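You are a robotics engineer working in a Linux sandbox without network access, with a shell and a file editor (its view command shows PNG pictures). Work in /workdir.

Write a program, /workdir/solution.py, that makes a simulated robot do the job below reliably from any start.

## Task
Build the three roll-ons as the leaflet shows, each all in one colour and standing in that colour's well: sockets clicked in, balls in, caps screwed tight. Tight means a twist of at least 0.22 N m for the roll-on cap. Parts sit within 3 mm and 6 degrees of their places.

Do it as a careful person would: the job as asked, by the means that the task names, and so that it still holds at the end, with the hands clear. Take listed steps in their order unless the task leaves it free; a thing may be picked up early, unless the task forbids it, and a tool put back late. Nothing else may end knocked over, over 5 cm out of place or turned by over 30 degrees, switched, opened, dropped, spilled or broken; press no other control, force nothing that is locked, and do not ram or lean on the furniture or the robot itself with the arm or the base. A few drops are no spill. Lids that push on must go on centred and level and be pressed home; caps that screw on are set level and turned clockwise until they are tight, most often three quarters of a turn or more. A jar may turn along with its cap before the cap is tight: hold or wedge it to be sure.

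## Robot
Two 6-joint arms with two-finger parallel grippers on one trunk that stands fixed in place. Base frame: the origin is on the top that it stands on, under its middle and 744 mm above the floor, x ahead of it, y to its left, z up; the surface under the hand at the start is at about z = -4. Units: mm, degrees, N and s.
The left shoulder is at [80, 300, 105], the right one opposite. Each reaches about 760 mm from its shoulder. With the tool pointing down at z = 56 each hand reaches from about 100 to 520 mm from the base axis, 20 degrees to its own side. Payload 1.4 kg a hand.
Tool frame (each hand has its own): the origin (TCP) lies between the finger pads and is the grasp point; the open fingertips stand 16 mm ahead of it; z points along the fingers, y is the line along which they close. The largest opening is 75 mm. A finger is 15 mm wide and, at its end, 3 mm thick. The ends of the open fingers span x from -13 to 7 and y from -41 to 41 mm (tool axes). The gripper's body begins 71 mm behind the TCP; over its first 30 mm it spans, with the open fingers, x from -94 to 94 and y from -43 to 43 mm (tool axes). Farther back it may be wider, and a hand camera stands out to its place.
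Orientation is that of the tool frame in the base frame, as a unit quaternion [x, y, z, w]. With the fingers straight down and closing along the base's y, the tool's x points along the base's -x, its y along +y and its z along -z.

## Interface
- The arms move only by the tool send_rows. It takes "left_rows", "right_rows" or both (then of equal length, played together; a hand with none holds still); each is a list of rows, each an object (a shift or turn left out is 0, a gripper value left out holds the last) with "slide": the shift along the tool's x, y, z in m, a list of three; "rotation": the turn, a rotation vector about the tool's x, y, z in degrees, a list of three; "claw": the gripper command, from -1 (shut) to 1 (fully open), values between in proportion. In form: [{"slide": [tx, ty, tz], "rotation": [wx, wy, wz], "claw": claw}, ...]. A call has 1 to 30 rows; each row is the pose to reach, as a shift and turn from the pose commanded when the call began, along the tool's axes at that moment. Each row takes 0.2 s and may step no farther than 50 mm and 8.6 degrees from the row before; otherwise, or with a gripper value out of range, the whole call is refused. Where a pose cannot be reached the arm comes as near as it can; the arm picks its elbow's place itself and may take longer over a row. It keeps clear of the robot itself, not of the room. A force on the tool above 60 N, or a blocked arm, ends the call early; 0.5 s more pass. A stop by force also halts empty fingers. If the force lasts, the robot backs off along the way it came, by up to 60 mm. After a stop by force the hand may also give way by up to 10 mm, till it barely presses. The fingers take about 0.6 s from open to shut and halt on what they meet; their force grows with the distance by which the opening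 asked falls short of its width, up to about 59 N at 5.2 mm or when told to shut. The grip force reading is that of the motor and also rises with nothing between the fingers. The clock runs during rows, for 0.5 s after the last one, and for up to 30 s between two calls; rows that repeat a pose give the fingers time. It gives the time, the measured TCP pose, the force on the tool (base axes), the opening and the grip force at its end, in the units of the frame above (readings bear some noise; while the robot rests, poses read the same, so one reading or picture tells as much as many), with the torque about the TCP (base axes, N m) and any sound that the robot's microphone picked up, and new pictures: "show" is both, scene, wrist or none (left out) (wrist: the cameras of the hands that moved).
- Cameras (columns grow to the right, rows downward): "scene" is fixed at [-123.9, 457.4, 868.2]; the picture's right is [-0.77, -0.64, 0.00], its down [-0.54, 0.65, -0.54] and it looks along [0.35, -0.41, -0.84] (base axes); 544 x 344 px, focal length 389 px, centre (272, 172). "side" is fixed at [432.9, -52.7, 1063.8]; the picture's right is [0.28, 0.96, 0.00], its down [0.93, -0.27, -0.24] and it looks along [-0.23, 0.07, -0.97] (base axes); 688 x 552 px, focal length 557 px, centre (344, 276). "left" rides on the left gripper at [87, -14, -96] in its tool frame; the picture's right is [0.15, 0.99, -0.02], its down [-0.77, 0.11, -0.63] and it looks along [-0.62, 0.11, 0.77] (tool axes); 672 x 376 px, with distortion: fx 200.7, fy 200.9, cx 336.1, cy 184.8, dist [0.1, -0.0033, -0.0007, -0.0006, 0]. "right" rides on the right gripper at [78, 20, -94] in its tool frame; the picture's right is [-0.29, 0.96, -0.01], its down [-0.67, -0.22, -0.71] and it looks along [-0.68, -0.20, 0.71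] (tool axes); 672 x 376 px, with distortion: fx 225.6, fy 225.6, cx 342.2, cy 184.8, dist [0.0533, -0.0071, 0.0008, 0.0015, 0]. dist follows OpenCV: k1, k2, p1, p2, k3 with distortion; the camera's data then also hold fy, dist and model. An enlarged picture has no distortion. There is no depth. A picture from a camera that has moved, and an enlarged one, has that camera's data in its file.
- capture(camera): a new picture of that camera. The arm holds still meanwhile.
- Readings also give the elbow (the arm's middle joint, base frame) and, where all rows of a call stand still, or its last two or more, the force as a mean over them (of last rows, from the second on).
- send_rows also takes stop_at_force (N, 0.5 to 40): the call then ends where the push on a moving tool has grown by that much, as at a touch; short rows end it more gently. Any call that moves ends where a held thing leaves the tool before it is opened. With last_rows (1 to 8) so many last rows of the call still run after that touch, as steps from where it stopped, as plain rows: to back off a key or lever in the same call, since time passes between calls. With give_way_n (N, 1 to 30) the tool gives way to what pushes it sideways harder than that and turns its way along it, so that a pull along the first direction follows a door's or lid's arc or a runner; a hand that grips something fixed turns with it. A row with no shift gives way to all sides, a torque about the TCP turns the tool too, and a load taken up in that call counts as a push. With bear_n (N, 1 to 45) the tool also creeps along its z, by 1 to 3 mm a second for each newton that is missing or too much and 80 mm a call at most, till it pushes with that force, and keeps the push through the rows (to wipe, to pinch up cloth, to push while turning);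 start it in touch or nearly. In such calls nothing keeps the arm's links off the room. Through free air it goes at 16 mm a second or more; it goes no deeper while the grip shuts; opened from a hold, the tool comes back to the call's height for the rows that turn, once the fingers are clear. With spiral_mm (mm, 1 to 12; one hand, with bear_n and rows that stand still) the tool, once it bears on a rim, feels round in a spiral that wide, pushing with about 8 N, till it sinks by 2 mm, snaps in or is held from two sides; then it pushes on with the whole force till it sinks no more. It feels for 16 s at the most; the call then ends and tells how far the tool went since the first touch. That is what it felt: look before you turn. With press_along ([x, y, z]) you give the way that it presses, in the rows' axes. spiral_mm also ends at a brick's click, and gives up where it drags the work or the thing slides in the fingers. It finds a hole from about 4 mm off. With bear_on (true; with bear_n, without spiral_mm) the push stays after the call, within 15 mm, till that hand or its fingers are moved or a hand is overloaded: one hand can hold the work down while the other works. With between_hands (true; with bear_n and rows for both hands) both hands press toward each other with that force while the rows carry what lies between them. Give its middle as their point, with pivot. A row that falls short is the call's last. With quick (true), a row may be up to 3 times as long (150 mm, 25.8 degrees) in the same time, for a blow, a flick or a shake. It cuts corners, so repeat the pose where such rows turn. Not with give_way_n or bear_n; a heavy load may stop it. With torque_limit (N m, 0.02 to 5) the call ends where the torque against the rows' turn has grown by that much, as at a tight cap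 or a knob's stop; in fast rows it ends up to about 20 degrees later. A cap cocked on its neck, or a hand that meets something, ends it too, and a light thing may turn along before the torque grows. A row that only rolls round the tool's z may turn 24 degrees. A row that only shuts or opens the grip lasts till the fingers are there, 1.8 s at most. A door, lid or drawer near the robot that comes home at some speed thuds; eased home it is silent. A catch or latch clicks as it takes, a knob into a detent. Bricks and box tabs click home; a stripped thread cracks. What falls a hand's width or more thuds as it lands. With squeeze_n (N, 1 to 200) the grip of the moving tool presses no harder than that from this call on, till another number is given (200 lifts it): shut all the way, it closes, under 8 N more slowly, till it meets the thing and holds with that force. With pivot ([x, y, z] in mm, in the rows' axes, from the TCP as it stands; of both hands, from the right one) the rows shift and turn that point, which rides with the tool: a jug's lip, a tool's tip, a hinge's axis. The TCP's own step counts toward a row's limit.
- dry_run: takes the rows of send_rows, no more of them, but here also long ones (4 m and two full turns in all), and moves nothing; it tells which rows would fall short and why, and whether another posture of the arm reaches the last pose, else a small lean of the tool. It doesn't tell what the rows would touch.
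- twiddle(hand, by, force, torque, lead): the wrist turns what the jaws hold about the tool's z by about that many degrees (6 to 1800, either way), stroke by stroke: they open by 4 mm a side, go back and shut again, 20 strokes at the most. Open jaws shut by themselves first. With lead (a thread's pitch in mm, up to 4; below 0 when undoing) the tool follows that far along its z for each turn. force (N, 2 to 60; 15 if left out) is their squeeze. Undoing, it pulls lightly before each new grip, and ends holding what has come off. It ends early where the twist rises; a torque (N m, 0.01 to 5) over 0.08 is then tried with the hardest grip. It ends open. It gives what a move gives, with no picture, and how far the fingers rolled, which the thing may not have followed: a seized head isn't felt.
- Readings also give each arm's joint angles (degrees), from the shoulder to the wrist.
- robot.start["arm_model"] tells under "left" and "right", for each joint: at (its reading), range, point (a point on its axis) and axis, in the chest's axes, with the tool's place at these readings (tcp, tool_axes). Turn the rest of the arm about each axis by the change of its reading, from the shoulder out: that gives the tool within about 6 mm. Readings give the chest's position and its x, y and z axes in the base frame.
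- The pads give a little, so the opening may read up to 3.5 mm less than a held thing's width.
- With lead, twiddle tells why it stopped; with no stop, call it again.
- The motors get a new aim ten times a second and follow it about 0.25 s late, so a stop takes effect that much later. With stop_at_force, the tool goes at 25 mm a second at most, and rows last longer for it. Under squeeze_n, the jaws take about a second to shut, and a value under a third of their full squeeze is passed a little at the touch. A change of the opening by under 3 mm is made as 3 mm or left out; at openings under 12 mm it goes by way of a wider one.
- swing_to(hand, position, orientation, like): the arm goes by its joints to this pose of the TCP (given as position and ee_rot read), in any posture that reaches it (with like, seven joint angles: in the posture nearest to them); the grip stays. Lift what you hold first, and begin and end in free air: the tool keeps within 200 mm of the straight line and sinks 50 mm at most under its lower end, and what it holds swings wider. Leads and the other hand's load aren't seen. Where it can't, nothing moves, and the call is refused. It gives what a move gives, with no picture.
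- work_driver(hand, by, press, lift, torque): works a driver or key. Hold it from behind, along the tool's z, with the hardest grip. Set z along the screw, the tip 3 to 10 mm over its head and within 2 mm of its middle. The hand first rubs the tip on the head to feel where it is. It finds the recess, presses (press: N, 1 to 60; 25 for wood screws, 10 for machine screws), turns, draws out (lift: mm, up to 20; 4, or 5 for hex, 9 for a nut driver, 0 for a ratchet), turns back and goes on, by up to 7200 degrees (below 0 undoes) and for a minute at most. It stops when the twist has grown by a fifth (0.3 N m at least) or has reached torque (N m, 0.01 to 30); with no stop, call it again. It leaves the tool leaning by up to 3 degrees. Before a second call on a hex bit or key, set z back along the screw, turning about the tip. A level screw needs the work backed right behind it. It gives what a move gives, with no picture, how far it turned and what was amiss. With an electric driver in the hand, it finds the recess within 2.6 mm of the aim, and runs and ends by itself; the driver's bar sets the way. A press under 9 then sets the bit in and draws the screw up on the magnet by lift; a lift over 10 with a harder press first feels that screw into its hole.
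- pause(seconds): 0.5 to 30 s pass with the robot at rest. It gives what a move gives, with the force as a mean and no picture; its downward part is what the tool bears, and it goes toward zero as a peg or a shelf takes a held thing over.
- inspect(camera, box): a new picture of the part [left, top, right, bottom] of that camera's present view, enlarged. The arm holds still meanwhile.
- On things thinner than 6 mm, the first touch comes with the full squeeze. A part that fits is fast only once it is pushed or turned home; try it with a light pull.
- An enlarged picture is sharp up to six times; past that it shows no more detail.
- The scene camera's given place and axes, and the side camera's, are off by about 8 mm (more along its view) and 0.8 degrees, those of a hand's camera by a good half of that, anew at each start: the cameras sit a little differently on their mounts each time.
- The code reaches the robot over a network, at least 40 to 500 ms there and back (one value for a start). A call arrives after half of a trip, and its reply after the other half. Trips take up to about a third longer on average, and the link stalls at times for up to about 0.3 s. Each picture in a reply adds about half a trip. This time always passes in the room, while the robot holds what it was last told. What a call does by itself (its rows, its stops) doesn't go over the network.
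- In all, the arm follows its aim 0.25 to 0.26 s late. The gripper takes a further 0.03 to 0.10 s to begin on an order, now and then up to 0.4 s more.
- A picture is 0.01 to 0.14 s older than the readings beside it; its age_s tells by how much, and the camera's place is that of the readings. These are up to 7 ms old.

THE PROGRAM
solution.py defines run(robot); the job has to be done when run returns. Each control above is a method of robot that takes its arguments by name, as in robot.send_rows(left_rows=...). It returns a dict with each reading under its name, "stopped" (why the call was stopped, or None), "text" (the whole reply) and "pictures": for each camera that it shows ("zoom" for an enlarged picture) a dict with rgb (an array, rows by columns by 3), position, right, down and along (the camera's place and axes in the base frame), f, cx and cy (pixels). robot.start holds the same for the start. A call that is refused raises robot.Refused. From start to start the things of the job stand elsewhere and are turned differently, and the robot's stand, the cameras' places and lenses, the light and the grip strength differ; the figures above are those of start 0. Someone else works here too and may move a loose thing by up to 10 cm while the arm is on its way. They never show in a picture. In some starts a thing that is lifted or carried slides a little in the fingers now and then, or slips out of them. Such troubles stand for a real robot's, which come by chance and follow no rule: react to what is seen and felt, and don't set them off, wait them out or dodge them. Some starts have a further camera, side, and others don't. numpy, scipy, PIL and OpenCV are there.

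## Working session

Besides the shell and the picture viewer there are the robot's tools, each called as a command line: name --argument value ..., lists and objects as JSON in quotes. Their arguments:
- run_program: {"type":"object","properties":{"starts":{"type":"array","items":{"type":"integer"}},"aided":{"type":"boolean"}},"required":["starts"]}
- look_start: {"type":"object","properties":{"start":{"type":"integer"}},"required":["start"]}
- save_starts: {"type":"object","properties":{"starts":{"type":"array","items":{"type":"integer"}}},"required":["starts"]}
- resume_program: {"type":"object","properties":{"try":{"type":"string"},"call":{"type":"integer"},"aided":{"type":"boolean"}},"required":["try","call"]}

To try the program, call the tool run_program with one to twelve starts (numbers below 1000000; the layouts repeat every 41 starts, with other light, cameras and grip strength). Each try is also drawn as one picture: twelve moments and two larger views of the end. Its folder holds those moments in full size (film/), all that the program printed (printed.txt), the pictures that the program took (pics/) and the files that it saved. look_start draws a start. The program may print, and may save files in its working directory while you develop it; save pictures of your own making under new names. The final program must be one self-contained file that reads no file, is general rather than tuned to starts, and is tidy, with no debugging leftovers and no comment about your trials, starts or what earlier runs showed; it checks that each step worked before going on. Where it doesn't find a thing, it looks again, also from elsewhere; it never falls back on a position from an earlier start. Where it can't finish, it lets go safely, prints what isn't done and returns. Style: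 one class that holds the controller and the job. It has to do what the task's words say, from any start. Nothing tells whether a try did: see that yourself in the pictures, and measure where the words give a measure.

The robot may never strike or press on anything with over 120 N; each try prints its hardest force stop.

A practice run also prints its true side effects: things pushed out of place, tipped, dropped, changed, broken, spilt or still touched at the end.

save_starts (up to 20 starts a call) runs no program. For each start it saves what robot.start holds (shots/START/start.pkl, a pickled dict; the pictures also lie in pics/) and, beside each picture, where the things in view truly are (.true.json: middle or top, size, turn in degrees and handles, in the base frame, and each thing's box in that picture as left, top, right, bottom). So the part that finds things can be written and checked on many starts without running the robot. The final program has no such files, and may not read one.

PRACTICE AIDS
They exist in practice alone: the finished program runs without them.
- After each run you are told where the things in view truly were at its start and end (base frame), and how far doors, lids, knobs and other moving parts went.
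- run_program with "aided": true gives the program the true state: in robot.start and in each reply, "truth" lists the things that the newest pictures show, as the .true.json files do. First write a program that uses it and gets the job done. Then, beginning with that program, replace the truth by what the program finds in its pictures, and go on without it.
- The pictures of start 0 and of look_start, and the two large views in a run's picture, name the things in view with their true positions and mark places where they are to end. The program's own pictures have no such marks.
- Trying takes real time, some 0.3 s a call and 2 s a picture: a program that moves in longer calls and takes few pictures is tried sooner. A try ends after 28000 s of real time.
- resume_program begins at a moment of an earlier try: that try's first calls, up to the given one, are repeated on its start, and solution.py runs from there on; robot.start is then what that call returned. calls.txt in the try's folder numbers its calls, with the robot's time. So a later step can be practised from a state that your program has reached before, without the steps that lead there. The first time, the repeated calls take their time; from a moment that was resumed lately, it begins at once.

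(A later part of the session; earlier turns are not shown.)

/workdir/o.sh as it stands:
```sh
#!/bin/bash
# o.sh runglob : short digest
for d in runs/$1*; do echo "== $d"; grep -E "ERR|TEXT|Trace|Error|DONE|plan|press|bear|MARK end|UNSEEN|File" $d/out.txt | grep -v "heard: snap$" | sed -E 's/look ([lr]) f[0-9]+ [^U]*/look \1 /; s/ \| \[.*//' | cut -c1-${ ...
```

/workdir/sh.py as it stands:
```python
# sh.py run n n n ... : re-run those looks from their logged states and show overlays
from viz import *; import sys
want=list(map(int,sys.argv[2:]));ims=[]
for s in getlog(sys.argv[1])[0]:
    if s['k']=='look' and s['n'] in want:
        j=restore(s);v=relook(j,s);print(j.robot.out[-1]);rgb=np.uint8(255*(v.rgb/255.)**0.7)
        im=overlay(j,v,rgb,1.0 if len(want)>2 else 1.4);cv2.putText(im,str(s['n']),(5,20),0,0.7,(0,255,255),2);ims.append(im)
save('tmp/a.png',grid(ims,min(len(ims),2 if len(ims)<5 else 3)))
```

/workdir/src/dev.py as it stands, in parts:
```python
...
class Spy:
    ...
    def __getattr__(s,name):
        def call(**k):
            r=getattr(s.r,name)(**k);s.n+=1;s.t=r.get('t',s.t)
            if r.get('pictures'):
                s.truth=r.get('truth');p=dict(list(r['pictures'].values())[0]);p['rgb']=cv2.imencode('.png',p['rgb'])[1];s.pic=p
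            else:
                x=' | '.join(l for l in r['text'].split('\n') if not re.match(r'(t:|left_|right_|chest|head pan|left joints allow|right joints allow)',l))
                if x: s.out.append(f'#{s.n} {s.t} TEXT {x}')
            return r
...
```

```bash
cd /workdir; ./o.sh 021
```

```text
== runs/021_start1
#50 85.0 plan pbo left 57.7 [0. 0.] lean 0 
#75 113.6 plan gbo left 57.7 [0. 0.] lean 0 
#79 120.0 ERR advance the green bottle is not to be seen
#95 138.7 plan gbo left 57.8 [0. 0.] lean 0 
#99 143.3 ERR advance the green bottle is not to be seen
#125 179.1 plan gbo left 57.7 [0. 0.] lean 0 
#145 204.1 plan bbo left 58.6 [0. 0.] lean 0 
#176 242.6 plan pso left 59.1 [0. 0.] lean 0 
#195 268.1  bear l [ 3. -2.2 9. ] moved [ 0.1 0.7 -5.7] w 35.4
#199 272.2 plan gso left 60.9 [0. 0.] lean 0 
#219 301.3  bear l [-2.9 3.9 6.5] moved [ 1.4 -1.7 -7.9] w 35.4
#223 306.0 plan bso left 59.7 [0. 0.] lean 0 
#245 334.2  bear l [-0.6 -0.2 17.1] moved [-0.1 -0.3 -7.5] w 35.4
#249 338.3 plan wba right 53.9 [0. 0.] lean 24 
#277 375.3 press left lean 0
#291 397.8  bear l [ 0.9 -0.9 24.4] moved [ -3.6 -2. -11.4] w 19.1
#294 400.3 plan wba right 57.9 [0. 0.] lean 16 
#313 430.6 press left lean 0
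#326 451.6  bear l [-0.4 0.7 23.2] moved [-1.9 0.4 -7.8] w 19.1
#329 454.1 ERR advance it sits askew
#329 454.1 press left lean 0
#341 466.4  bear l [ 0.8 -0.2 28.8] moved [-3.4 1.2 -8.3] w 19.1
#344 469.2 ERR advance something has been moved
#344 469.2 press left lean 0
#356 481.4  bear l [-1. 0.2 25.4] moved [-2.6 0.4 -8.1] w 19.4
#359 484.5 look l UNSEEN gso
#359 484.5 ERR advance something has been moved
#362 489.6 press left lean 0
#372 499.1  bear l [ 0.1 0.6 20. ] moved [ -6.3 -1.8 -14.4] w 18.6
#375 501.4 ERR advance it sits askew
#375 501.4 press left lean 0
#387 513.5  bear l [ 1. -1.6 29. ] moved [-3.7 2. -8.4] w 18.6
#390 515.9 look l UNSEEN wba
#392 517.5 ERR advance the white ball is not to be seen
#392 517.5 plan wba right 57.3 [0. 0.] lean 16 
#404 543.1 look r UNSEEN gwe UNSEEN gbo UNSEEN gso
#406 545.6 ERR advance the green well is not to be seen
#412 557.6 plan wba right 59.6 [0. 0.] lean 0 
#428 580.0 press left lean 0
#444 605.9  bear l [-0.1 0.8 23.2] moved [-3.1 0.4 -8.5] w 18.3
#447 608.4 ERR advance it sits askew
#450 613.0 press left lean 0
#459 622.5  bear l [-0.7 0.8 22.2] moved [-3.9 -1. -6.3] w 18.6
#462 624.9 look l UNSEEN wba
#464 626.8 ERR advance the white ball is not to be seen
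#509 720.3 ERR advance not found: white ball
#514 730.4 plan wba right 64.8 [15. 0.] lean 0 
#519 745.9 ERR advance the white ball is not to be seen
#544 813.6 TEXT left hand out of reach, approached as far as the arm can: row 2 (row 2: the arm would meet the robot's body; short by 8.0 mm and 2.0 d
#545 814.4 ERR advance the arm fell short
#546 815.1 TEXT left hand out of reach, approached as far as the arm can: row 1 (row 1: the arm would meet the robot's body; short by 24.0 mm and 5.0 
#547 815.9 ERR advance the arm fell short
#547 815.9 plan pca right 49.1 [32. 45.] lean 32 
#652 995.0 look r UNSEEN pwe
#654 997.0 ERR advance the pink well is not to be seen
#677 1036.9 look r UNSEEN pwe
#679 1039.0 ERR advance the pink well is not to be seen
#702 1080.1 look r UNSEEN pwe
#704 1082.3 ERR advance the pink well is not to be seen
#727 1122.3 look r UNSEEN pwe
#729 1124.6 ERR advance the pink well is not to be seen
#752 1164.9 look r UNSEEN pwe
#754 1167.1 ERR advance the pink well is not to be seen
#777 1207.2 look r UNSEEN pwe
#779 1209.4 ERR advance the pink well is not to be seen
#802 1249.2 look r UNSEEN pwe
#804 1251.5 ERR advance the pink well is not to be seen
#812 1269.5 NOT DONE
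#812 1269.5 MARK end real 1812 cpu 206
== runs/021_start28
#34 67.3 plan pbo left 61.0 [0. 0.] lean 0 
#55 95.0 plan gbo right 51.1 [24. 0.] lean 24 
#77 129.5 plan bbo left 49.8 [24. 30.] lean 24 
#112 176.4 plan pso left 58.8 [ 0. 30.] lean 0 
#159 238.3  bear l [-5.2 3.3 47. ] moved [ -0.3 -2. -10.9] w 38.1
#163 243.3 plan gso left 47.7 [16. 0.] lean 16 
#167 252.6 TEXT left hand out of reach, approached as far as the arm can: row 3 (row 3: the arm would meet the robot's body; short by 6.0 mm and 0.0 d
#168 253.4 ERR advance the arm fell short
#171 257.8 plan gso left 51.4 [16. 0.] lean 16 
#177 265.9 TEXT left hand out of reach, approached as far as the arm can: row 3 (row 3: the arm would meet the robot's body; short by 5.0 mm and 0.0 d
#178 266.9 ERR advance the arm fell short
#181 271.3 plan gso left 51.4 [16. 0.] lean 16 
#186 278.5 TEXT left hand out of reach, approached as far as the arm can: row 4 (row 4: the arm would meet the robot's body; short by 11.0 mm and 0.0 
#187 279.4 ERR advance the arm fell short
#190 283.8 plan gso left 51.4 [16. 0.] lean 16 
#195 291.0 TEXT left hand out of reach, approached as far as the arm can: row 3 (row 3: the arm would meet the robot's body; short by 5.0 mm and 0.0 d
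#196 291.9 ERR advance the arm fell short
#199 296.3 plan gso left 51.4 [16. 0.] lean 16 
#204 303.5 TEXT left hand out of reach, approached as far as the arm can: row 3 (row 3: the arm would meet the robot's body; short by 3.0 mm and 0.0 d
#205 304.4 ERR advance the arm fell short
#208 308.6 plan gso left 51.3 [16. 0.] lean 16 
#213 316.2 TEXT left hand out of reach, approached as far as the arm can: row 4 (row 4: the arm would meet the robot's body; short by 6.0 mm and 0.0 d
#214 317.1 ERR advance the arm fell short
#217 321.4 plan gso left 51.3 [16. 0.] lean 16 
#222 328.5 TEXT left hand out of reach, approached as far as the arm can: row 4 (row 4: the arm would meet the robot's body; short by 10.0 mm and 0.0 
#223 329.4 ERR advance the arm fell short
#226 333.8 plan bso right 48.9 [32. 0.] lean 32 
#255 376.3 TEXT stops so far: 1 | stopped in row 3 (right hand): the arm was blocked (hand on something outside); the commanded pose is now the measur
#256 377.2 TEXT stops so far: 1
#256 377.2 ERR advance stopped in row 3 (right hand): the arm was blocked (hand on something outside); the commanded pose is now the measured one
#257 378.4 TEXT stops so far: 1
#258 380.1 TEXT stops so far: 1
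#259 380.1 look r UNSEEN bso UNSEEN bwe UNSEEN bbo
#260 382.5 TEXT stops so far: 1
#261 382.5 ERR advance the blue well is not to be seen
#262 384.6 TEXT stops so far: 1
#263 386.5 TEXT stops so far: 1
#265 391.7 TEXT stops so far: 1
#266 395.8 TEXT stops so far: 1
#268 400.6 TEXT stops so far: 1
#269 404.7 TEXT stops so far: 1
#271 409.5 TEXT stops so far: 1
#272 413.6 TEXT stops so far: 1
#274 418.6 TEXT stops so far: 1
#275 421.8 TEXT stops so far: 1
#277 425.8 TEXT stops so far: 1
#278 429.1 TEXT stops so far: 1
#280 433.3 TEXT stops so far: 1
#281 435.6 TEXT stops so far: 1
#283 438.5 TEXT stops so far: 1
#284 443.4 TEXT stops so far: 1
#286 447.6 TEXT stops so far: 1
#288 450.6 TEXT stops so far: 1
#289 454.7 TEXT stops so far: 1
#291 459.0 TEXT stops so far: 1
#293 461.7 TEXT stops so far: 1
#294 464.6 TEXT stops so far: 1
#296 468.1 TEXT stops so far: 1
#297 469.3 TEXT stops so far: 1
#299 474.2 TEXT stops so far: 1
#301 477.1 TEXT stops so far: 1
#302 480.1 TEXT stops so far: 1
#304 483.6 TEXT stops so far: 1
#305 486.1 TEXT stops so far: 1
#307 489.2 TEXT stops so far: 1
#308 490.9 TEXT stops so far: 1
#310 492.9 TEXT stops so far: 1
#311 495.8 TEXT stops so far: 1
#313 499.1 TEXT stops so far: 1
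#314 501.6 TEXT stops so far: 1
#315 501.6 ERR advance not found: blue well
#316 503.3 TEXT stops so far: 1
#317 505.8 TEXT stops so far: 1
#318 510.3 TEXT stops so far: 1
#320 515.5 TEXT stops so far: 1
#321 519.6 TEXT stops so far: 1
#323 524.5 TEXT stops so far: 1
#324 528.5 TEXT stops so far: 1
#326 533.3 TEXT stops so far: 1
#327 537.4 TEXT stops so far: 1
#329 542.1 TEXT stops so far: 1
#330 545.6 TEXT stops so far: 1
#332 549.5 TEXT stops so far: 1
#333 552.8 TEXT stops so far: 1
#335 557.0 TEXT stops so far: 1
#336 559.3 TEXT stops so far: 1
#338 563.1 TEXT stops so far: 1
#339 568.0 TEXT stops so far: 1
#341 572.2 TEXT stops so far: 1
#343 575.2 TEXT stops so far: 1
#344 579.4 TEXT stops so far: 1
#346 584.1 TEXT stops so far: 1
#348 587.0 TEXT stops so far: 1
#349 589.9 TEXT stops so far: 1
#351 593.5 TEXT stops so far: 1
#352 594.7 TEXT stops so far: 1
#354 599.6 TEXT stops so far: 1
#356 602.6 TEXT stops so far: 1
#357 605.7 TEXT stops so far: 1
#359 608.7 TEXT stops so far: 1
#360 611.2 TEXT stops so far: 1
#362 614.4 TEXT stops so far: 1
#363 616.0 TEXT stops so far: 1
#365 618.2 TEXT stops so far: 1
#366 621.0 TEXT stops so far: 1
#368 624.6 TEXT stops so far: 1
#369 627.1 TEXT stops so far: 1
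#370 627.1 ERR advance not found: blue well
#371 628.8 TEXT stops so far: 1
#372 631.3 TEXT stops so far: 1
#373 635.8 TEXT stops so far: 1
#375 641.3 TEXT stops so far: 1
#376 645.5 TEXT stops so far: 1
#378 650.6 TEXT stops so far: 1
#379 654.7 TEXT stops so far: 1
#381 659.7 TEXT stops so far: 1
#382 663.8 TEXT stops so far: 1
#384 668.7 TEXT stops so far: 1
#385 672.0 TEXT stops so far: 1
#387 676.1 TEXT stops so far: 1
#388 679.4 TEXT stops so far: 1
#390 683.8 TEXT stops so far: 1
#391 686.1 TEXT stops so far: 1
#393 689.3 TEXT stops so far: 1
#394 694.2 TEXT stops so far: 1
#396 698.5 TEXT stops so far: 1
#398 701.7 TEXT stops so far: 1
#399 705.8 TEXT stops so far: 1
#401 710.2 TEXT stops so far: 1
#403 712.9 TEXT stops so far: 1
#404 715.7 TEXT stops so far: 1
#406 719.3 TEXT stops so far: 1
#407 720.6 TEXT stops so far: 1
#409 725.3 TEXT stops so far: 1
#411 728.2 TEXT stops so far: 1
#412 731.3 TEXT stops so far: 1
#414 734.6 TEXT stops so far: 1
#415 737.1 TEXT stops so far: 1
#417 740.0 TEXT stops so far: 1
#418 741.7 TEXT stops so far: 1
#420 743.8 TEXT stops so far: 1
#421 746.7 TEXT stops so far: 1
#423 750.1 TEXT stops so far: 1
#424 752.5 TEXT stops so far: 1
#425 752.5 ERR advance not found: blue well
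#426 754.3 TEXT stops so far: 1
#427 756.7 TEXT stops so far: 1
#428 761.2 TEXT stops so far: 1
#430 766.5 TEXT stops so far: 1
#431 770.6 TEXT stops so far: 1
#433 775.5 TEXT stops so far: 1
#434 779.6 TEXT stops so far: 1
#436 784.4 TEXT stops so far: 1
#437 788.5 TEXT stops so far: 1
#439 793.3 TEXT stops so far: 1
#440 796.5 TEXT stops so far: 1
#442 800.5 TEXT stops so far: 1
#443 803.8 TEXT stops so far: 1
#445 807.9 TEXT stops so far: 1
#446 810.2 TEXT stops so far: 1
#448 813.6 TEXT stops so far: 1
#449 818.4 TEXT stops so far: 1
#451 822.6 TEXT stops so far: 1
#453 825.6 TEXT stops so far: 1
#454 829.7 TEXT stops so far: 1
#456 834.0 TEXT stops so far: 1
#458 836.5 TEXT stops so far: 1
#459 839.4 TEXT stops so far: 1
#461 842.7 TEXT stops so far: 1
#462 844.0 TEXT stops so far: 1
#464 848.7 TEXT stops so far: 1
#466 851.8 TEXT stops so far: 1
#467 854.9 TEXT stops so far: 1
#469 858.2 TEXT stops so far: 1
#470 860.6 TEXT stops so far: 1
#472 863.7 TEXT stops so far: 1
#473 865.4 TEXT stops so far: 1
#475 867.5 TEXT stops so far: 1
#476 870.4 TEXT stops so far: 1
#478 873.8 TEXT stops so far: 1
#479 876.2 TEXT stops so far: 1
#480 876.2 ERR advance not found: blue well
#481 878.0 TEXT stops so far: 1
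#482 880.4 TEXT stops so far: 1
#483 884.9 TEXT stops so far: 1
#485 890.1 TEXT stops so far: 1
#486 894.3 TEXT stops so far: 1
#488 899.1 TEXT stops so far: 1
#489 903.2 TEXT stops so far: 1
#491 908.0 TEXT stops so far: 1
#492 912.1 TEXT stops so far: 1
#494 916.9 TEXT stops so far: 1
#495 920.2 TEXT stops so far: 1
#497 924.1 TEXT stops so far: 1
#498 927.4 TEXT stops so far: 1
#500 931.6 TEXT stops so far: 1
#501 933.8 TEXT stops so far: 1
#503 937.5 TEXT stops so far: 1
#504 942.3 TEXT stops so far: 1
#506 946.6 TEXT stops so far: 1
#508 949.5 TEXT stops so far: 1
#509 953.6 TEXT stops so far: 1
#511 958.0 TEXT stops so far: 1
#513 960.8 TEXT stops so far: 1
#514 963.6 TEXT stops so far: 1
#516 967.0 TEXT stops so far: 1
#517 968.3 TEXT stops so far: 1
#519 973.1 TEXT stops so far: 1
#521 976.1 TEXT stops so far: 1
#522 979.2 TEXT stops so far: 1
#524 982.4 TEXT stops so far: 1
#525 984.9 TEXT stops so far: 1
#527 988.0 TEXT stops so far: 1
#528 989.7 TEXT stops so far: 1
#530 991.7 TEXT stops so far: 1
#531 994.6 TEXT stops so far: 1
#533 998.1 TEXT stops so far: 1
#534 1000.5 TEXT stops so far: 1
#535 1000.5 ERR advance not found: blue well
#536 1002.3 TEXT stops so far: 1
#537 1005.9 TEXT stops so far: 1
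#538 1010.2 TEXT stops so far: 1
#539 1011.5 TEXT stops so far: 1
#540 1012.7 TEXT stops so far: 1
#541 1014.6 TEXT stops so far: 1
#541 1014.6 plan wba right 54.0 [0. 0.] lean 32 
#542 1018.1 TEXT stops so far: 1
#543 1019.2 TEXT stops so far: 1
#544 1020.3 TEXT stops so far: 1
#545 1024.6 TEXT stops so far: 1
#547 1026.5 TEXT stops so far: 1
#548 1028.2 TEXT stops so far: 1
#550 1030.8 TEXT stops so far: 1
#551 1032.3 TEXT stops so far: 1
#553 1037.9 TEXT stops so far: 1
#555 1040.0 TEXT stops so far: 1
#556 1041.0 TEXT stops so far: 1
#557 1042.1 TEXT stops so far: 1
#559 1043.8 TEXT stops so far: 1
#561 1045.6 TEXT stops so far: 1
#563 1047.8 TEXT stops so far: 1
#565 1050.1 TEXT stops so far: 1
#566 1051.3 TEXT stops so far: 1
#567 1052.6 TEXT stops so far: 1
#568 1054.5 TEXT stops so far: 1
#569 1054.5 look r UNSEEN wba
#570 1056.3 TEXT stops so far: 1
#571 1056.3 ERR advance the white ball is not to be seen
#571 1056.3 plan wba left 53.7 [30. 0.] lean 8 
#572 1063.4 TEXT stops so far: 1
#573 1064.7 TEXT stops so far: 1
#574 1071.4 TEXT stops so far: 1
#575 1072.4 TEXT stops so far: 1
#577 1074.4 TEXT left hand out of reach, approached as far as the arm can: row 2 (row 2: the arm would meet the other arm; short by 3.0 mm and 0.0 deg
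#578 1075.3 TEXT stops so far: 1
#578 1075.3 ERR advance the arm fell short
#578 1075.3 plan wba left 53.7 [30. 0.] lean 8 
#579 1078.9 TEXT stops so far: 1
#581 1081.0 TEXT stops so far: 1
#582 1082.3 TEXT stops so far: 1
#583 1083.8 TEXT left hand out of reach, approached as far as the arm can: row 4 (row 4: the arm would meet the other arm; short by 5.0 mm and 0.0 deg
#584 1084.6 TEXT stops so far: 1
#584 1084.6 ERR advance the arm fell short
#585 1085.9 TEXT stops so far: 1
#586 1087.2 TEXT stops so far: 1
#587 1089.1 TEXT stops so far: 1
#587 1089.1 plan wba left 53.8 [30. 0.] lean 8 
#588 1091.7 TEXT stops so far: 1
#589 1093.0 TEXT stops so far: 1
#590 1094.9 TEXT stops so far: 1
#592 1097.4 TEXT stops so far: 1
#593 1098.7 TEXT stops so far: 1
#594 1100.0 TEXT left hand out of reach, approached as far as the arm can: row 3 (row 3: the arm would meet the other arm; short by 13.0 mm and 1.0 de
#595 1100.8 TEXT stops so far: 1
#595 1100.8 ERR advance the arm fell short
#596 1102.1 TEXT stops so far: 1
#597 1103.3 TEXT stops so far: 1
#598 1105.2 TEXT stops so far: 1
#598 1105.2 plan wba left 53.9 [30. 0.] lean 8 
#599 1108.1 TEXT stops so far: 1
#600 1109.4 TEXT stops so far: 1
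#601 1111.0 TEXT stops so far: 1
#603 1113.9 TEXT stops so far: 1
#604 1115.6 TEXT stops so far: 1
#605 1117.5 TEXT left hand out of reach, approached as far as the arm can: row 6 (row 6: the arm would meet the other arm; short by 10.0 mm and 1.0 de
#605 1117.5 ERR advance the arm fell short
#605 1117.5 plan wba left 53.9 [30. 0.] lean 8 
#606 1119.8 TEXT left hand out of reach, approached as far as the arm can: row 2 (row 2: the arm would meet the other arm; short by 12.0 mm and 4.0 de
#606 1119.8 ERR advance the arm fell short
#606 1119.8 plan wba left 53.9 [30. 0.] lean 8 
#607 1122.0 TEXT left hand out of reach, approached as far as the arm can: row 1 (row 1: the arm would meet the other arm; short by 13.0 mm and 3.0 de
#607 1122.0 ERR advance the arm fell short
#608 1123.1 TEXT left hand out of reach, approached as far as the arm can: row 1 (row 1: the arm would meet the other arm; short by 13.0 mm and 3.0 de
#608 1123.1 ERR park the arm fell short
#608 1123.1 NOT DONE
#608 1123.1 MARK end real 1430 cpu 104
```

```bash
cd /workdir && sed -i 's/(t:|left_/(t:|stops so|left_/' src/dev.py && sed -i 's/grep -v "heard: snap$"/grep -vE "heard: snap$|stops so far: .$"/; s/cut -c1-${2:-150}/cut -c1-${2:-150} | head -${3:-45}/' o.sh && grep -v "stops so far: 1$" runs/021_start28/out.txt | awk '{n=substr($1,2)+0} (n>=34&&n<=34)||(n>=77&&n<=112)||(n>=226&&n<=261)' | cut -c1-250
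```

```text
#34 67.3 left base [-7.3 -4.3 -4.1] [ 0.2 -1.2] off [-0.2 -0.4 -0. -2.5 0.3 -2.8] play*10 [-0.5 -0.2 -0.1 -1.2 -0.2 -0.3] mount [-3.1 4.9 2.4] +- [1.1 1.7 1.3] drag*10 [2.5 6.6 6.9 6.4 3.4 3.2]
#34 67.3 right base [2.2 2.7 2. ] [-0.2 -0. ] off [ 0.2 -0.8 -0.1 0.5 0.9 -0.1] play*10 [-0.8 -0.1 -0.1 -0.4 -0.6 -0. ] mount [ 2.1 -3.2 -3.3] +- [1.2 1.5 1.5] drag*10 [2.2 6.1 5. 5.5 2.9 4. ]
#34 67.3 table -4.2 size 0.941 pwe[401 123 10] gwe[444 61 10] bwe[488 -2 9] pbo[373 246 32] gbo[ 411 -325 32] bbo[375 416 33] pso[221 298 10] gso[229 389 6] bso[211 243 12] wba[ 278 -286 17] wba[ 241 -234 15] wba[ 302 -364 16] pca[ 381 -158 23] gca[3
#34 67.3 MARK pbo real 56 cpu 11
#34 67.3 plan pbo left 61.0 [0. 0.] lean 0 
#77 129.5 look r f695 pwe gwe bwe pbo gbo | [ 0.2 0.5 -0.3] s0.944 0.3s
#77 129.5  off gbo [ 0.2 -0.2 0.1] tilt 0.2
#77 129.5  off gbo [ 0.1 -0.2 0.1] tilt 0.2
#77 129.5 MARK bbo real 124 cpu 16
#77 129.5 plan bbo left 49.8 [24. 30.] lean 24 
#81 139.8 look l f237 bbo | [-0.4 0.4 0.4] s0.944 0.2s
#84 143.2 look l f659 bbo | [0. 0.1 0. ] s0.944 0.2s
#86 146.3  grip bbo -1.6
#88 147.8 look l f649 bbo | [0. 0. 0.] s0.944 0.2s
#90 153.8 look l f421 gwe bwe gbo bbo | [ 0.2 -0.2 -0.5] s0.944 0.2s
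#90 153.8  off bbo [-1. 1.6 30.6] tilt 0.6 F [ 4.6 -2.4 1.1] w 42.8
#93 156.4 look l f421 gwe bwe gbo bbo | [ 0.3 -0.6 -0.4] s0.944 0.2s
#93 156.4  off bbo [-0.8 -0.5 22.3] tilt 0.0 F [ 0.3 -0.1 -1.7] w 42.8
#98 161.1 look l f425 gwe bwe gbo bbo | [-0.1 -0.7 -0.6] s0.945 0.2s
#98 161.1  off bbo [-1.1 -0.3 22.2] tilt 0.1 F [-1.3 0.7 -0.3] w 42.8
#102 164.6 look l f421 gwe bwe gbo bbo | [ 0. 0.2 -0.4] s0.945 0.2s
#102 164.6  off bbo [ 0.6 1. 22.7] tilt 0.1 F [-3.3 2.1 -1.9] w 42.8
#107 169.3 look l f421 gwe bwe gbo bbo | [ 0.5 0.3 -0.3] s0.945 0.2s
#107 169.3  off bbo [ 0.2 0.6 23.9] tilt 0.0 F [-0.6 0.7 -1.1] w 42.8
#108 172.1  off bbo [-0.1 0.8 -0.7] tilt 0.5 F [ 3.7 -2.8 1.2] w 42.8
#112 176.4 look l f744 bwe bbo | [ 0.2 -0.1 -0.3] s0.945 0.2s
#112 176.4  off bbo [ 0.3 0.3 -0.3] tilt 0.2
#112 176.4  off bbo [ 0.2 0.2 -0.2] tilt 0.1
#112 176.4 MARK pso real 179 cpu 19
#112 176.4 plan pso left 58.8 [ 0. 30.] lean 0 
#226 333.8 MARK bso real 347 cpu 33
#226 333.8 plan bso right 48.9 [32. 0.] lean 32 
#230 345.2 look r f233 gso bso | [ 0.3 -0.7 -1.2] s0.941 0.2s
#233 348.1 look r f663 gso bso | [ 0.2 0.1 -1.3] s0.940 0.1s
#235 350.8  grip bso -0.6
#237 352.2 look r f649 bso gca | [-0.1 -0.1 -0.3] s0.941 0.1s
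#239 357.5 look r f367 pwe gwe bwe pbo gbo bbo pso bso | [ 0.2 -0.2 0.6] s0.941 0.2s
#239 357.5  off bso [ 0.8 -2. 22.4] tilt 1.2 F [2.7 2.2 0.7] w 38.1
#244 362.4 look r f378 pwe gwe bwe pbo gbo bbo pso bso | [0.6 0.3 0.4] s0.941 0.3s
#244 362.4  off bso [-1. 0.6 16.2] tilt 0.2 F [-1.6 -1. -1. ] w 38.1
#249 367.1 look r f390 gwe bwe gbo bbo bso | [-0.2 -0.1 0.2] s0.941 0.2s
#249 367.1  off bso [-0.1 -0.2 11.3] tilt 0.1 F [-1.4 -1.1 0.3] w 38.1
#250 369.1  off bso [0.6 0.2 8. ] tilt 0.3 F [2.9 1.7 1.4] w 38.1
#255 376.3 TEXT stops so far: 1 | stopped in row 3 (right hand): the arm was blocked (hand on something outside); the commanded pose is now the measured one
#256 377.2 ERR advance stopped in row 3 (right hand): the arm was blocked (hand on something outside); the commanded pose is now the measured one
#257 378.4 MARK bso real 415 cpu 36
#259 380.1 look r f368 pwe gwe(4) pbo gbo(4) pso UNSEEN bso UNSEEN bwe UNSEEN bbo | [1.2 0.1 0.3] s0.940 0.7s
#261 382.5 look r f233 pwe gwe pbo gbo pso | [ 1. 0.1 -0.2] s0.941 0.6s
#261 382.5 ERR advance the blue well is not to be seen
```

View /workdir/runs/021_start28/film.png

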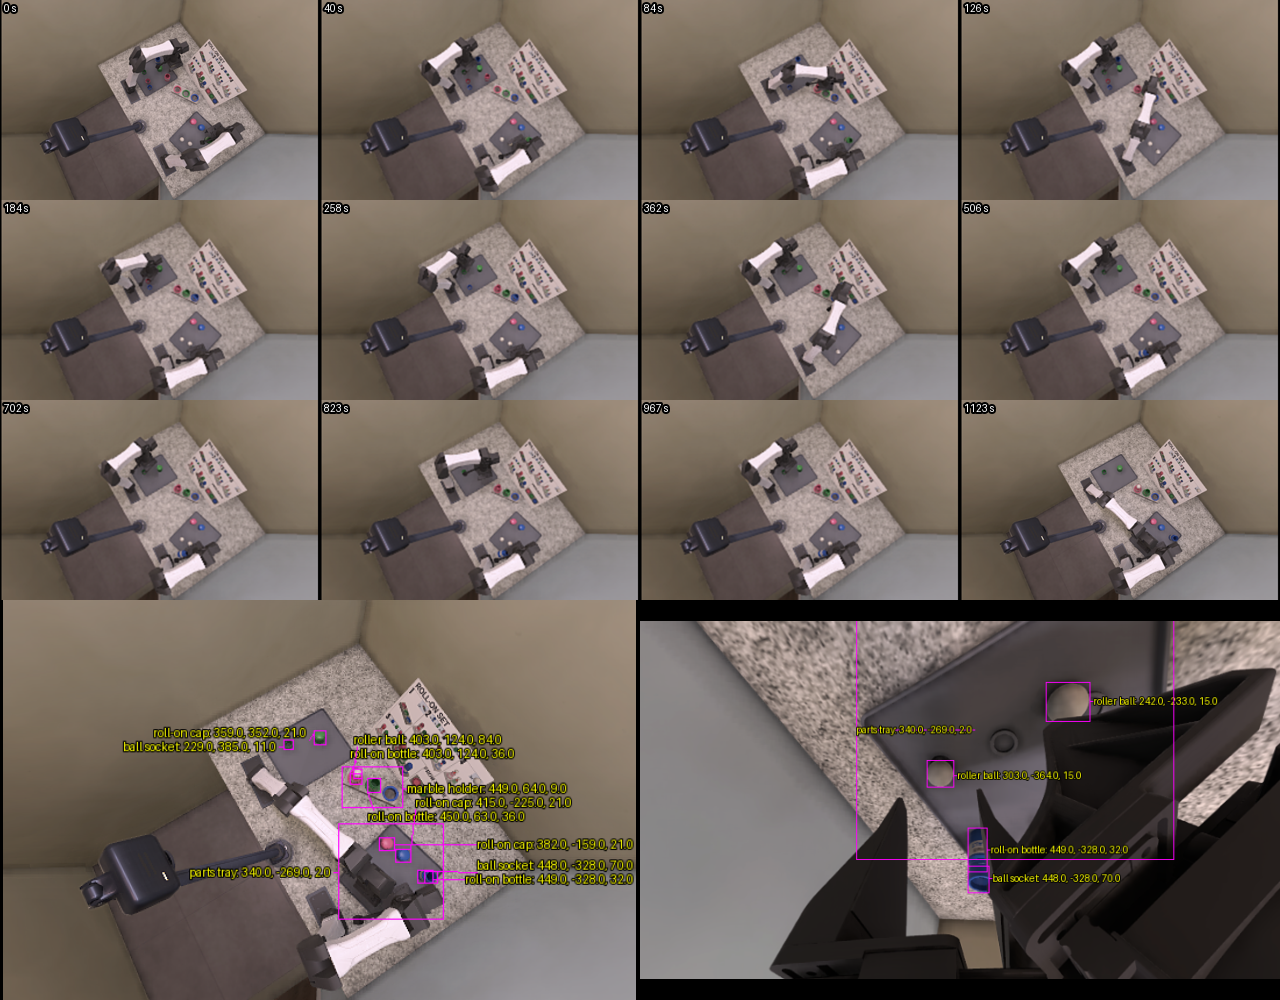

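```bash
cd /workdir && grep -v "stops so far: 1$" runs/021_start28/out.txt | awk '{n=substr($1,2)+0} (n>=113&&n<=163)||(n>=541&&n<=571)' | cut -c1-200; sed -n '249,257p' runs/021_start28/calls.txt | cut -c1-200; grep -E "TEXT" runs/021_start1/out.txt | cut -c1-330
```

```text
#114 183.9 look l f237 pso bso gca | [0.4 0.8 0.5] s0.944 0.3s
#117 186.8 look l f785 pso bso | [0.2 0.9 0.4] s0.944 0.1s
#118 188.9  grip pso -0.7
#120 190.4 look l f785 pso | [0. 0. 0.] s0.944 0.2s
#122 195.8 look l f559 pwe gwe pbo gbo pso | [ 0.2 -0.3 0. ] s0.944 0.4s
#122 195.8  off pso [ 0.1 1.6 20. ] tilt 5.2 F [-2.6 1.1 -0.8] w 38.1
#127 200.7 look l f562 pwe gwe pbo gbo pso | [-0.2 -0.3 0.3] s0.944 0.2s
#127 200.7  off pso [ 2.5 -1.3 11.4] tilt 5.5 F [-1.8 1.1 -1.6] w 38.1
#132 205.7 look l f562 pwe gwe pbo gbo pso | [-0.1 -0.3 0.2] s0.944 0.3s
#132 205.7  off pso [ 1.9 -0.5 11.1] tilt 6.6 F [ 2.9 -1.7 1.5] w 38.1
#137 211.3 look l f566 pwe gwe pbo gbo pso | [-0. -0. -0.] s0.944 0.3s
#137 211.3  off pso [ 2.8 -0.9 10.9] tilt 6.2 F [-4.9 2.6 -2. ] w 38.1
#142 216.8 look l f556 pwe gwe pbo gbo pso | [-0.2 0.1 -0.2] s0.944 0.4s
#142 216.8  off pso [ 4.2 -1.4 13.2] tilt 6.8 F [-3.2 2.1 -1.5] w 38.1
#147 222.6 look l f569 pwe gwe pbo gbo pso | [-0.1 0.3 0.2] s0.943 0.2s
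#147 222.6  off pso [ 2.9 -0.9 11.2] tilt 6.3 F [-2.3 0.3 -0.6] w 38.1
#152 229.4  off pso [ 3.2 -1.1 7.4] tilt 6.6 F [ 4.4 -2.2 4.2] w 38.1
#159 238.3  bear l [-5.2 3.3 47. ] moved [ -0.3 -2. -10.9] w 38.1
#160 240.2 TEXT heard: snap
#163 243.3 look l f735 pwe gwe pbo gbo pso(4) | [ 0.9 0.3 -0.1] s0.943 0.3s
#163 243.3  off pso [-1.4 1. 1.5] tilt 1.7
#163 243.3  off pso [-0.3 0.1 -0.2] tilt 0.2
#163 243.3 MARK gso real 279 cpu 23
#163 243.3 plan gso left 47.7 [16. 0.] lean 16 
#541 1014.6 MARK pba real 1341 cpu 87
#541 1014.6 plan wba right 54.0 [0. 0.] lean 32 
#546 1024.6 look r f233 wba wba wba pca | [ 0.7 0.2 -0.2] s0.940 0.6s
#549 1028.2 look r f683 wba wba | [0.5 0.3 0.1] s0.940 0.2s
#550 1030.8  grip wba -0.9
#552 1032.3 look r f678 wba(2) wba | [-0.2 -0. 0.5] s0.940 0.2s
#554 1037.9 look r f337 pwe gwe pbo gbo pso wba gca | [ 0.6 -0.3 -0.2] s0.941 0.6s
#554 1037.9  off wba [-2.6 0.5 39.8] tilt 0.0 F [-1.7 -3.4 -1.3] w 31.1
#558 1042.1 look r f364 pwe gwe pbo gbo pso wba gca | [0.8 0.2 0.1] s0.941 0.5s
#558 1042.1  off wba [-2.7 0.2 24.4] tilt 0.0 F [ 0.5 0.8 -0.1] w 31.1
#560 1043.8 look r f369 pwe gwe pbo gbo pso wba gca | [0.7 0.3 0.1] s0.941 0.5s
#560 1043.8  off wba [-2.1 -0.3 22.7] tilt 0.0 F [2.4 3.4 2.2] w 31.1
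#562 1045.6 look r f371 pwe gwe pbo gbo pso wba gca | [ 0.5 -0.1 0.1] s0.941 0.8s
#562 1045.6  off wba [-1.8 -0.1 21.3] tilt 0.0 F [2. 2.7 1.4] w 31.1
#564 1047.8 look r f367 pwe gwe pbo gbo pso wba gca | [0.9 0. 0.4] s0.941 0.6s
#564 1047.8  off wba [-1.3 0.5 21.8] tilt 0.0 F [ 0.5 1.3 -0.1] w 31.1
#565 1050.1  off wba [-1.1 0.7 14.4] tilt 0.0 F [2.8 4.4 3.7] w 31.1
#569 1054.5 look r f734 pwe gwe pbo gbo pso UNSEEN wba | [ 0.6 -0.7 -0.5] s0.942 0.2s
#571 1056.3 look r f233 pwe gwe pbo gbo pso gso gca | [ 1. -0.3 0.5] s0.941 0.8s
#571 1056.3 ERR advance the white ball is not to be seen
#571 1056.3 MARK pba real 1381 cpu 93
#571 1056.3 plan wba left 53.7 [30. 0.] lean 8 
249 367.3 s inspect
250 369.1 s send_rows
251 370.5 s send_rows
252 371.8 s send_rows
253 373.1 s send_rows
254 374.4 s send_rows
255 376.3 s send_rows
256 377.2 s swing_to
257 378.4 s send_rows
#195 268.1 TEXT heard: snap
#219 301.3 TEXT heard: snap
#245 334.2 TEXT heard: snap
#544 813.6 TEXT left hand out of reach, approached as far as the arm can: row 2 (row 2: the arm would meet the robot's body; short by 8.0 mm and 2.0 degrees)
#546 815.1 TEXT left hand out of reach, approached as far as the arm can: row 1 (row 1: the arm would meet the robot's body; short by 24.0 mm and 5.0 degrees)
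```

```bash
cd /workdir && awk '{n=substr($1,2)+0} (n>=30&&n<=50)||(n>=75&&n<=84)||(n>=313&&n<=344)' runs/021_start1/out.txt | cut -c1-200;  OMP_NUM_THREADS=1 python3 sh.py 021_1 77 329 344 390 652 654
```

```text
#31 55.3 look r f199 wba wba wba pca gca bca | [-0.2 0.4 -0.3] s0.861 0.4s
#33 59.4 look r f199 bwe wba wba pca gca bca | [-0.3 -0.2 -0.2] s0.862 0.4s
#36 65.8 look l f205 gbo+ pso gso bso | [-0.1 -0. 0.1] s0.863 0.3s
#38 69.4 look l f205 pbo gbo?3 bbo | [-0. 0. -0.3] s0.862 0.3s
#40 71.1 look l f205 pbo bbo pso | [ 0. -0.7 0.6] s0.863 0.3s
#42 73.1 look l f205 pbo bbo pso | [0.2 0.4 0.2] s0.863 0.3s
#44 75.3 look l f205 bbo | [0.3 0.6 0.8] s0.864 0.4s
#46 79.8 look l f205 bwe pbo bbo(3) pso(3) gso(3) | [-0.9 0.7 -0.5] s0.869 0.3s
#48 81.5 look l f205 pwe gwe bwe pbo gbo+ bbo pso gso bso | [-0.3 -0.5 0.1] s0.869 0.6s
#50 85.0 look l f205 pbo gbo bbo | [-0.3 -0.2 -0.4] s0.868 0.2s
#50 85.0 left base [4.8 5.4 2.5] [ 0.5 -0.9] off [ 0.5 0.3 -0.1 -1.2 -1.3 2. ] play*10 [-1. 0.7 0.2 -1. -0.9 -0.3] mount [-0.9 1.8 -0.6] +- [1.2 1.3 1.2] drag*10 [2. 6.8 5.2 5.6 3. 3.2]
#50 85.0 right base [-5.1 10.6 -3.8] [ 0.2 -1. ] off [-0.7 0.5 0. 0.6 1.1 -2.8] play*10 [-1.2 0.2 0.7 -0.1 -0.9 -0.4] mount [ 1.7 -6.9 -4.1] +- [1.2 1.6 1.4] drag*10 [1.9 6.3 6.3 5.5 4.2 4.2]
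#50 85.0 table -8.8 size 0.868 pwe[423 83 4] gwe[359 53 4] bwe[295 23 4] pbo[398 250 26] gbo[387 371 26] bbo[360 457 26] pso[273 360 6] gso[234 452 7] bso[277 276 5] wba[ 304 -164 10] wba[ 310 -246 11
#50 85.0 MARK pbo real 73 cpu 15
#50 85.0 plan pbo left 57.7 [0. 0.] lean 0 
#75 113.6 look l f898 pwe gwe pbo | [-0.5 -0.6 0.3] s0.869 0.2s
#75 113.6  off pbo [-0.5 0.1 -0.2] tilt 0.7
#75 113.6  off pbo [-0.3 0.1 -0.6] tilt 0.5
#75 113.6 MARK gbo real 108 cpu 17
#75 113.6 plan gbo left 57.7 [0. 0.] lean 0 
#77 118.3 look l f205 bbo | [-0.3 0. -0.5] s0.869 0.3s
#79 120.0 look l f205 bbo | [-0. -0.2 -0.1] s0.869 0.4s
#79 120.0 ERR advance the green bottle is not to be seen
#79 120.0 MARK gbo real 114 cpu 19
#81 121.7 look l f205 bbo pso gso | [ 0.2 -0.1 -0.3] s0.869 0.3s
#83 123.5 look l f205 bbo | [0.5 0.8 0.4] s0.869 0.2s
#313 430.6 look r f825 pwe gwe pbo gbo pso gso wba wba(3) | [ 0.2 -0.4 -0.1] s0.870 0.4s
#313 430.6  off wba [1. 0.1 3.1] tilt 0.0
#313 430.6  off wba [ 0.1 -0.2 3.9] tilt 0.0
#313 430.6 MARK gba real 481 cpu 53
#313 430.6 press left lean 0
#317 442.2 look l f843 gwe bwe gbo bbo gso bso wba | [0.6 0.2 0.8] s0.871 0.3s
#321 445.7 look l f801 gwe bwe gbo bbo gso bso wba | [ 0.5 -0.1 0.7] s0.870 0.2s
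#326 451.6  bear l [-0.4 0.7 23.2] moved [-1.9 0.4 -7.8] w 19.1
#329 454.1 look l f876 gwe bwe gbo bbo gso bso wba(8) | [-0.5 -1.2 0.2] s0.870 0.3s
#329 454.1  off wba [-2.8 -2.6 -5.3] tilt 0.0
#329 454.1 ERR advance it sits askew
#329 454.1 MARK gba real 510 cpu 54
#329 454.1 press left lean 0
#332 456.7 look l f827 gwe bwe gbo bbo gso bso wba | [-0.1 -0.7 -0.1] s0.870 0.3s
#334 458.0 look l f777 gwe bwe gbo bbo gso bso wba | [ 0.2 -0.5 -0.9] s0.870 0.3s
#341 466.4  bear l [ 0.8 -0.2 28.8] moved [-3.4 1.2 -8.3] w 19.1
#344 469.2 look l f831 gwe bwe gbo bbo gso bso wba(9) | [-0.8 0.6 0.3] s0.870 0.5s
#344 469.2 ERR advance something has been moved
#344 469.2 MARK gba real 546 cpu 56
#344 469.2 press left lean 0
#77 0 look l f205 bbo | [-0.3 0. -0.5] s0.869 0.4s
#329 0 look l f876 gwe bwe gbo bbo gso bso wba(8) | [-0.5 -1.2 0.2] s0.870 0.4s
#344 0 look l f831 gwe bwe gbo bbo gso bso wba(9) | [-0.8 0.6 0.3] s0.870 0.3s
#390 0 look l f837 gwe bwe gbo bbo gso bso UNSEEN wba | [-0.5 -0.2 0. ] s0.870 0.3s
#652 0 look r f347 pbo pca UNSEEN pwe | [0. 0. 0.] s0.874 0.7s
#654 0 look r f199 pbo pca | [0. 0. 0.] s0.874 0.9s
```

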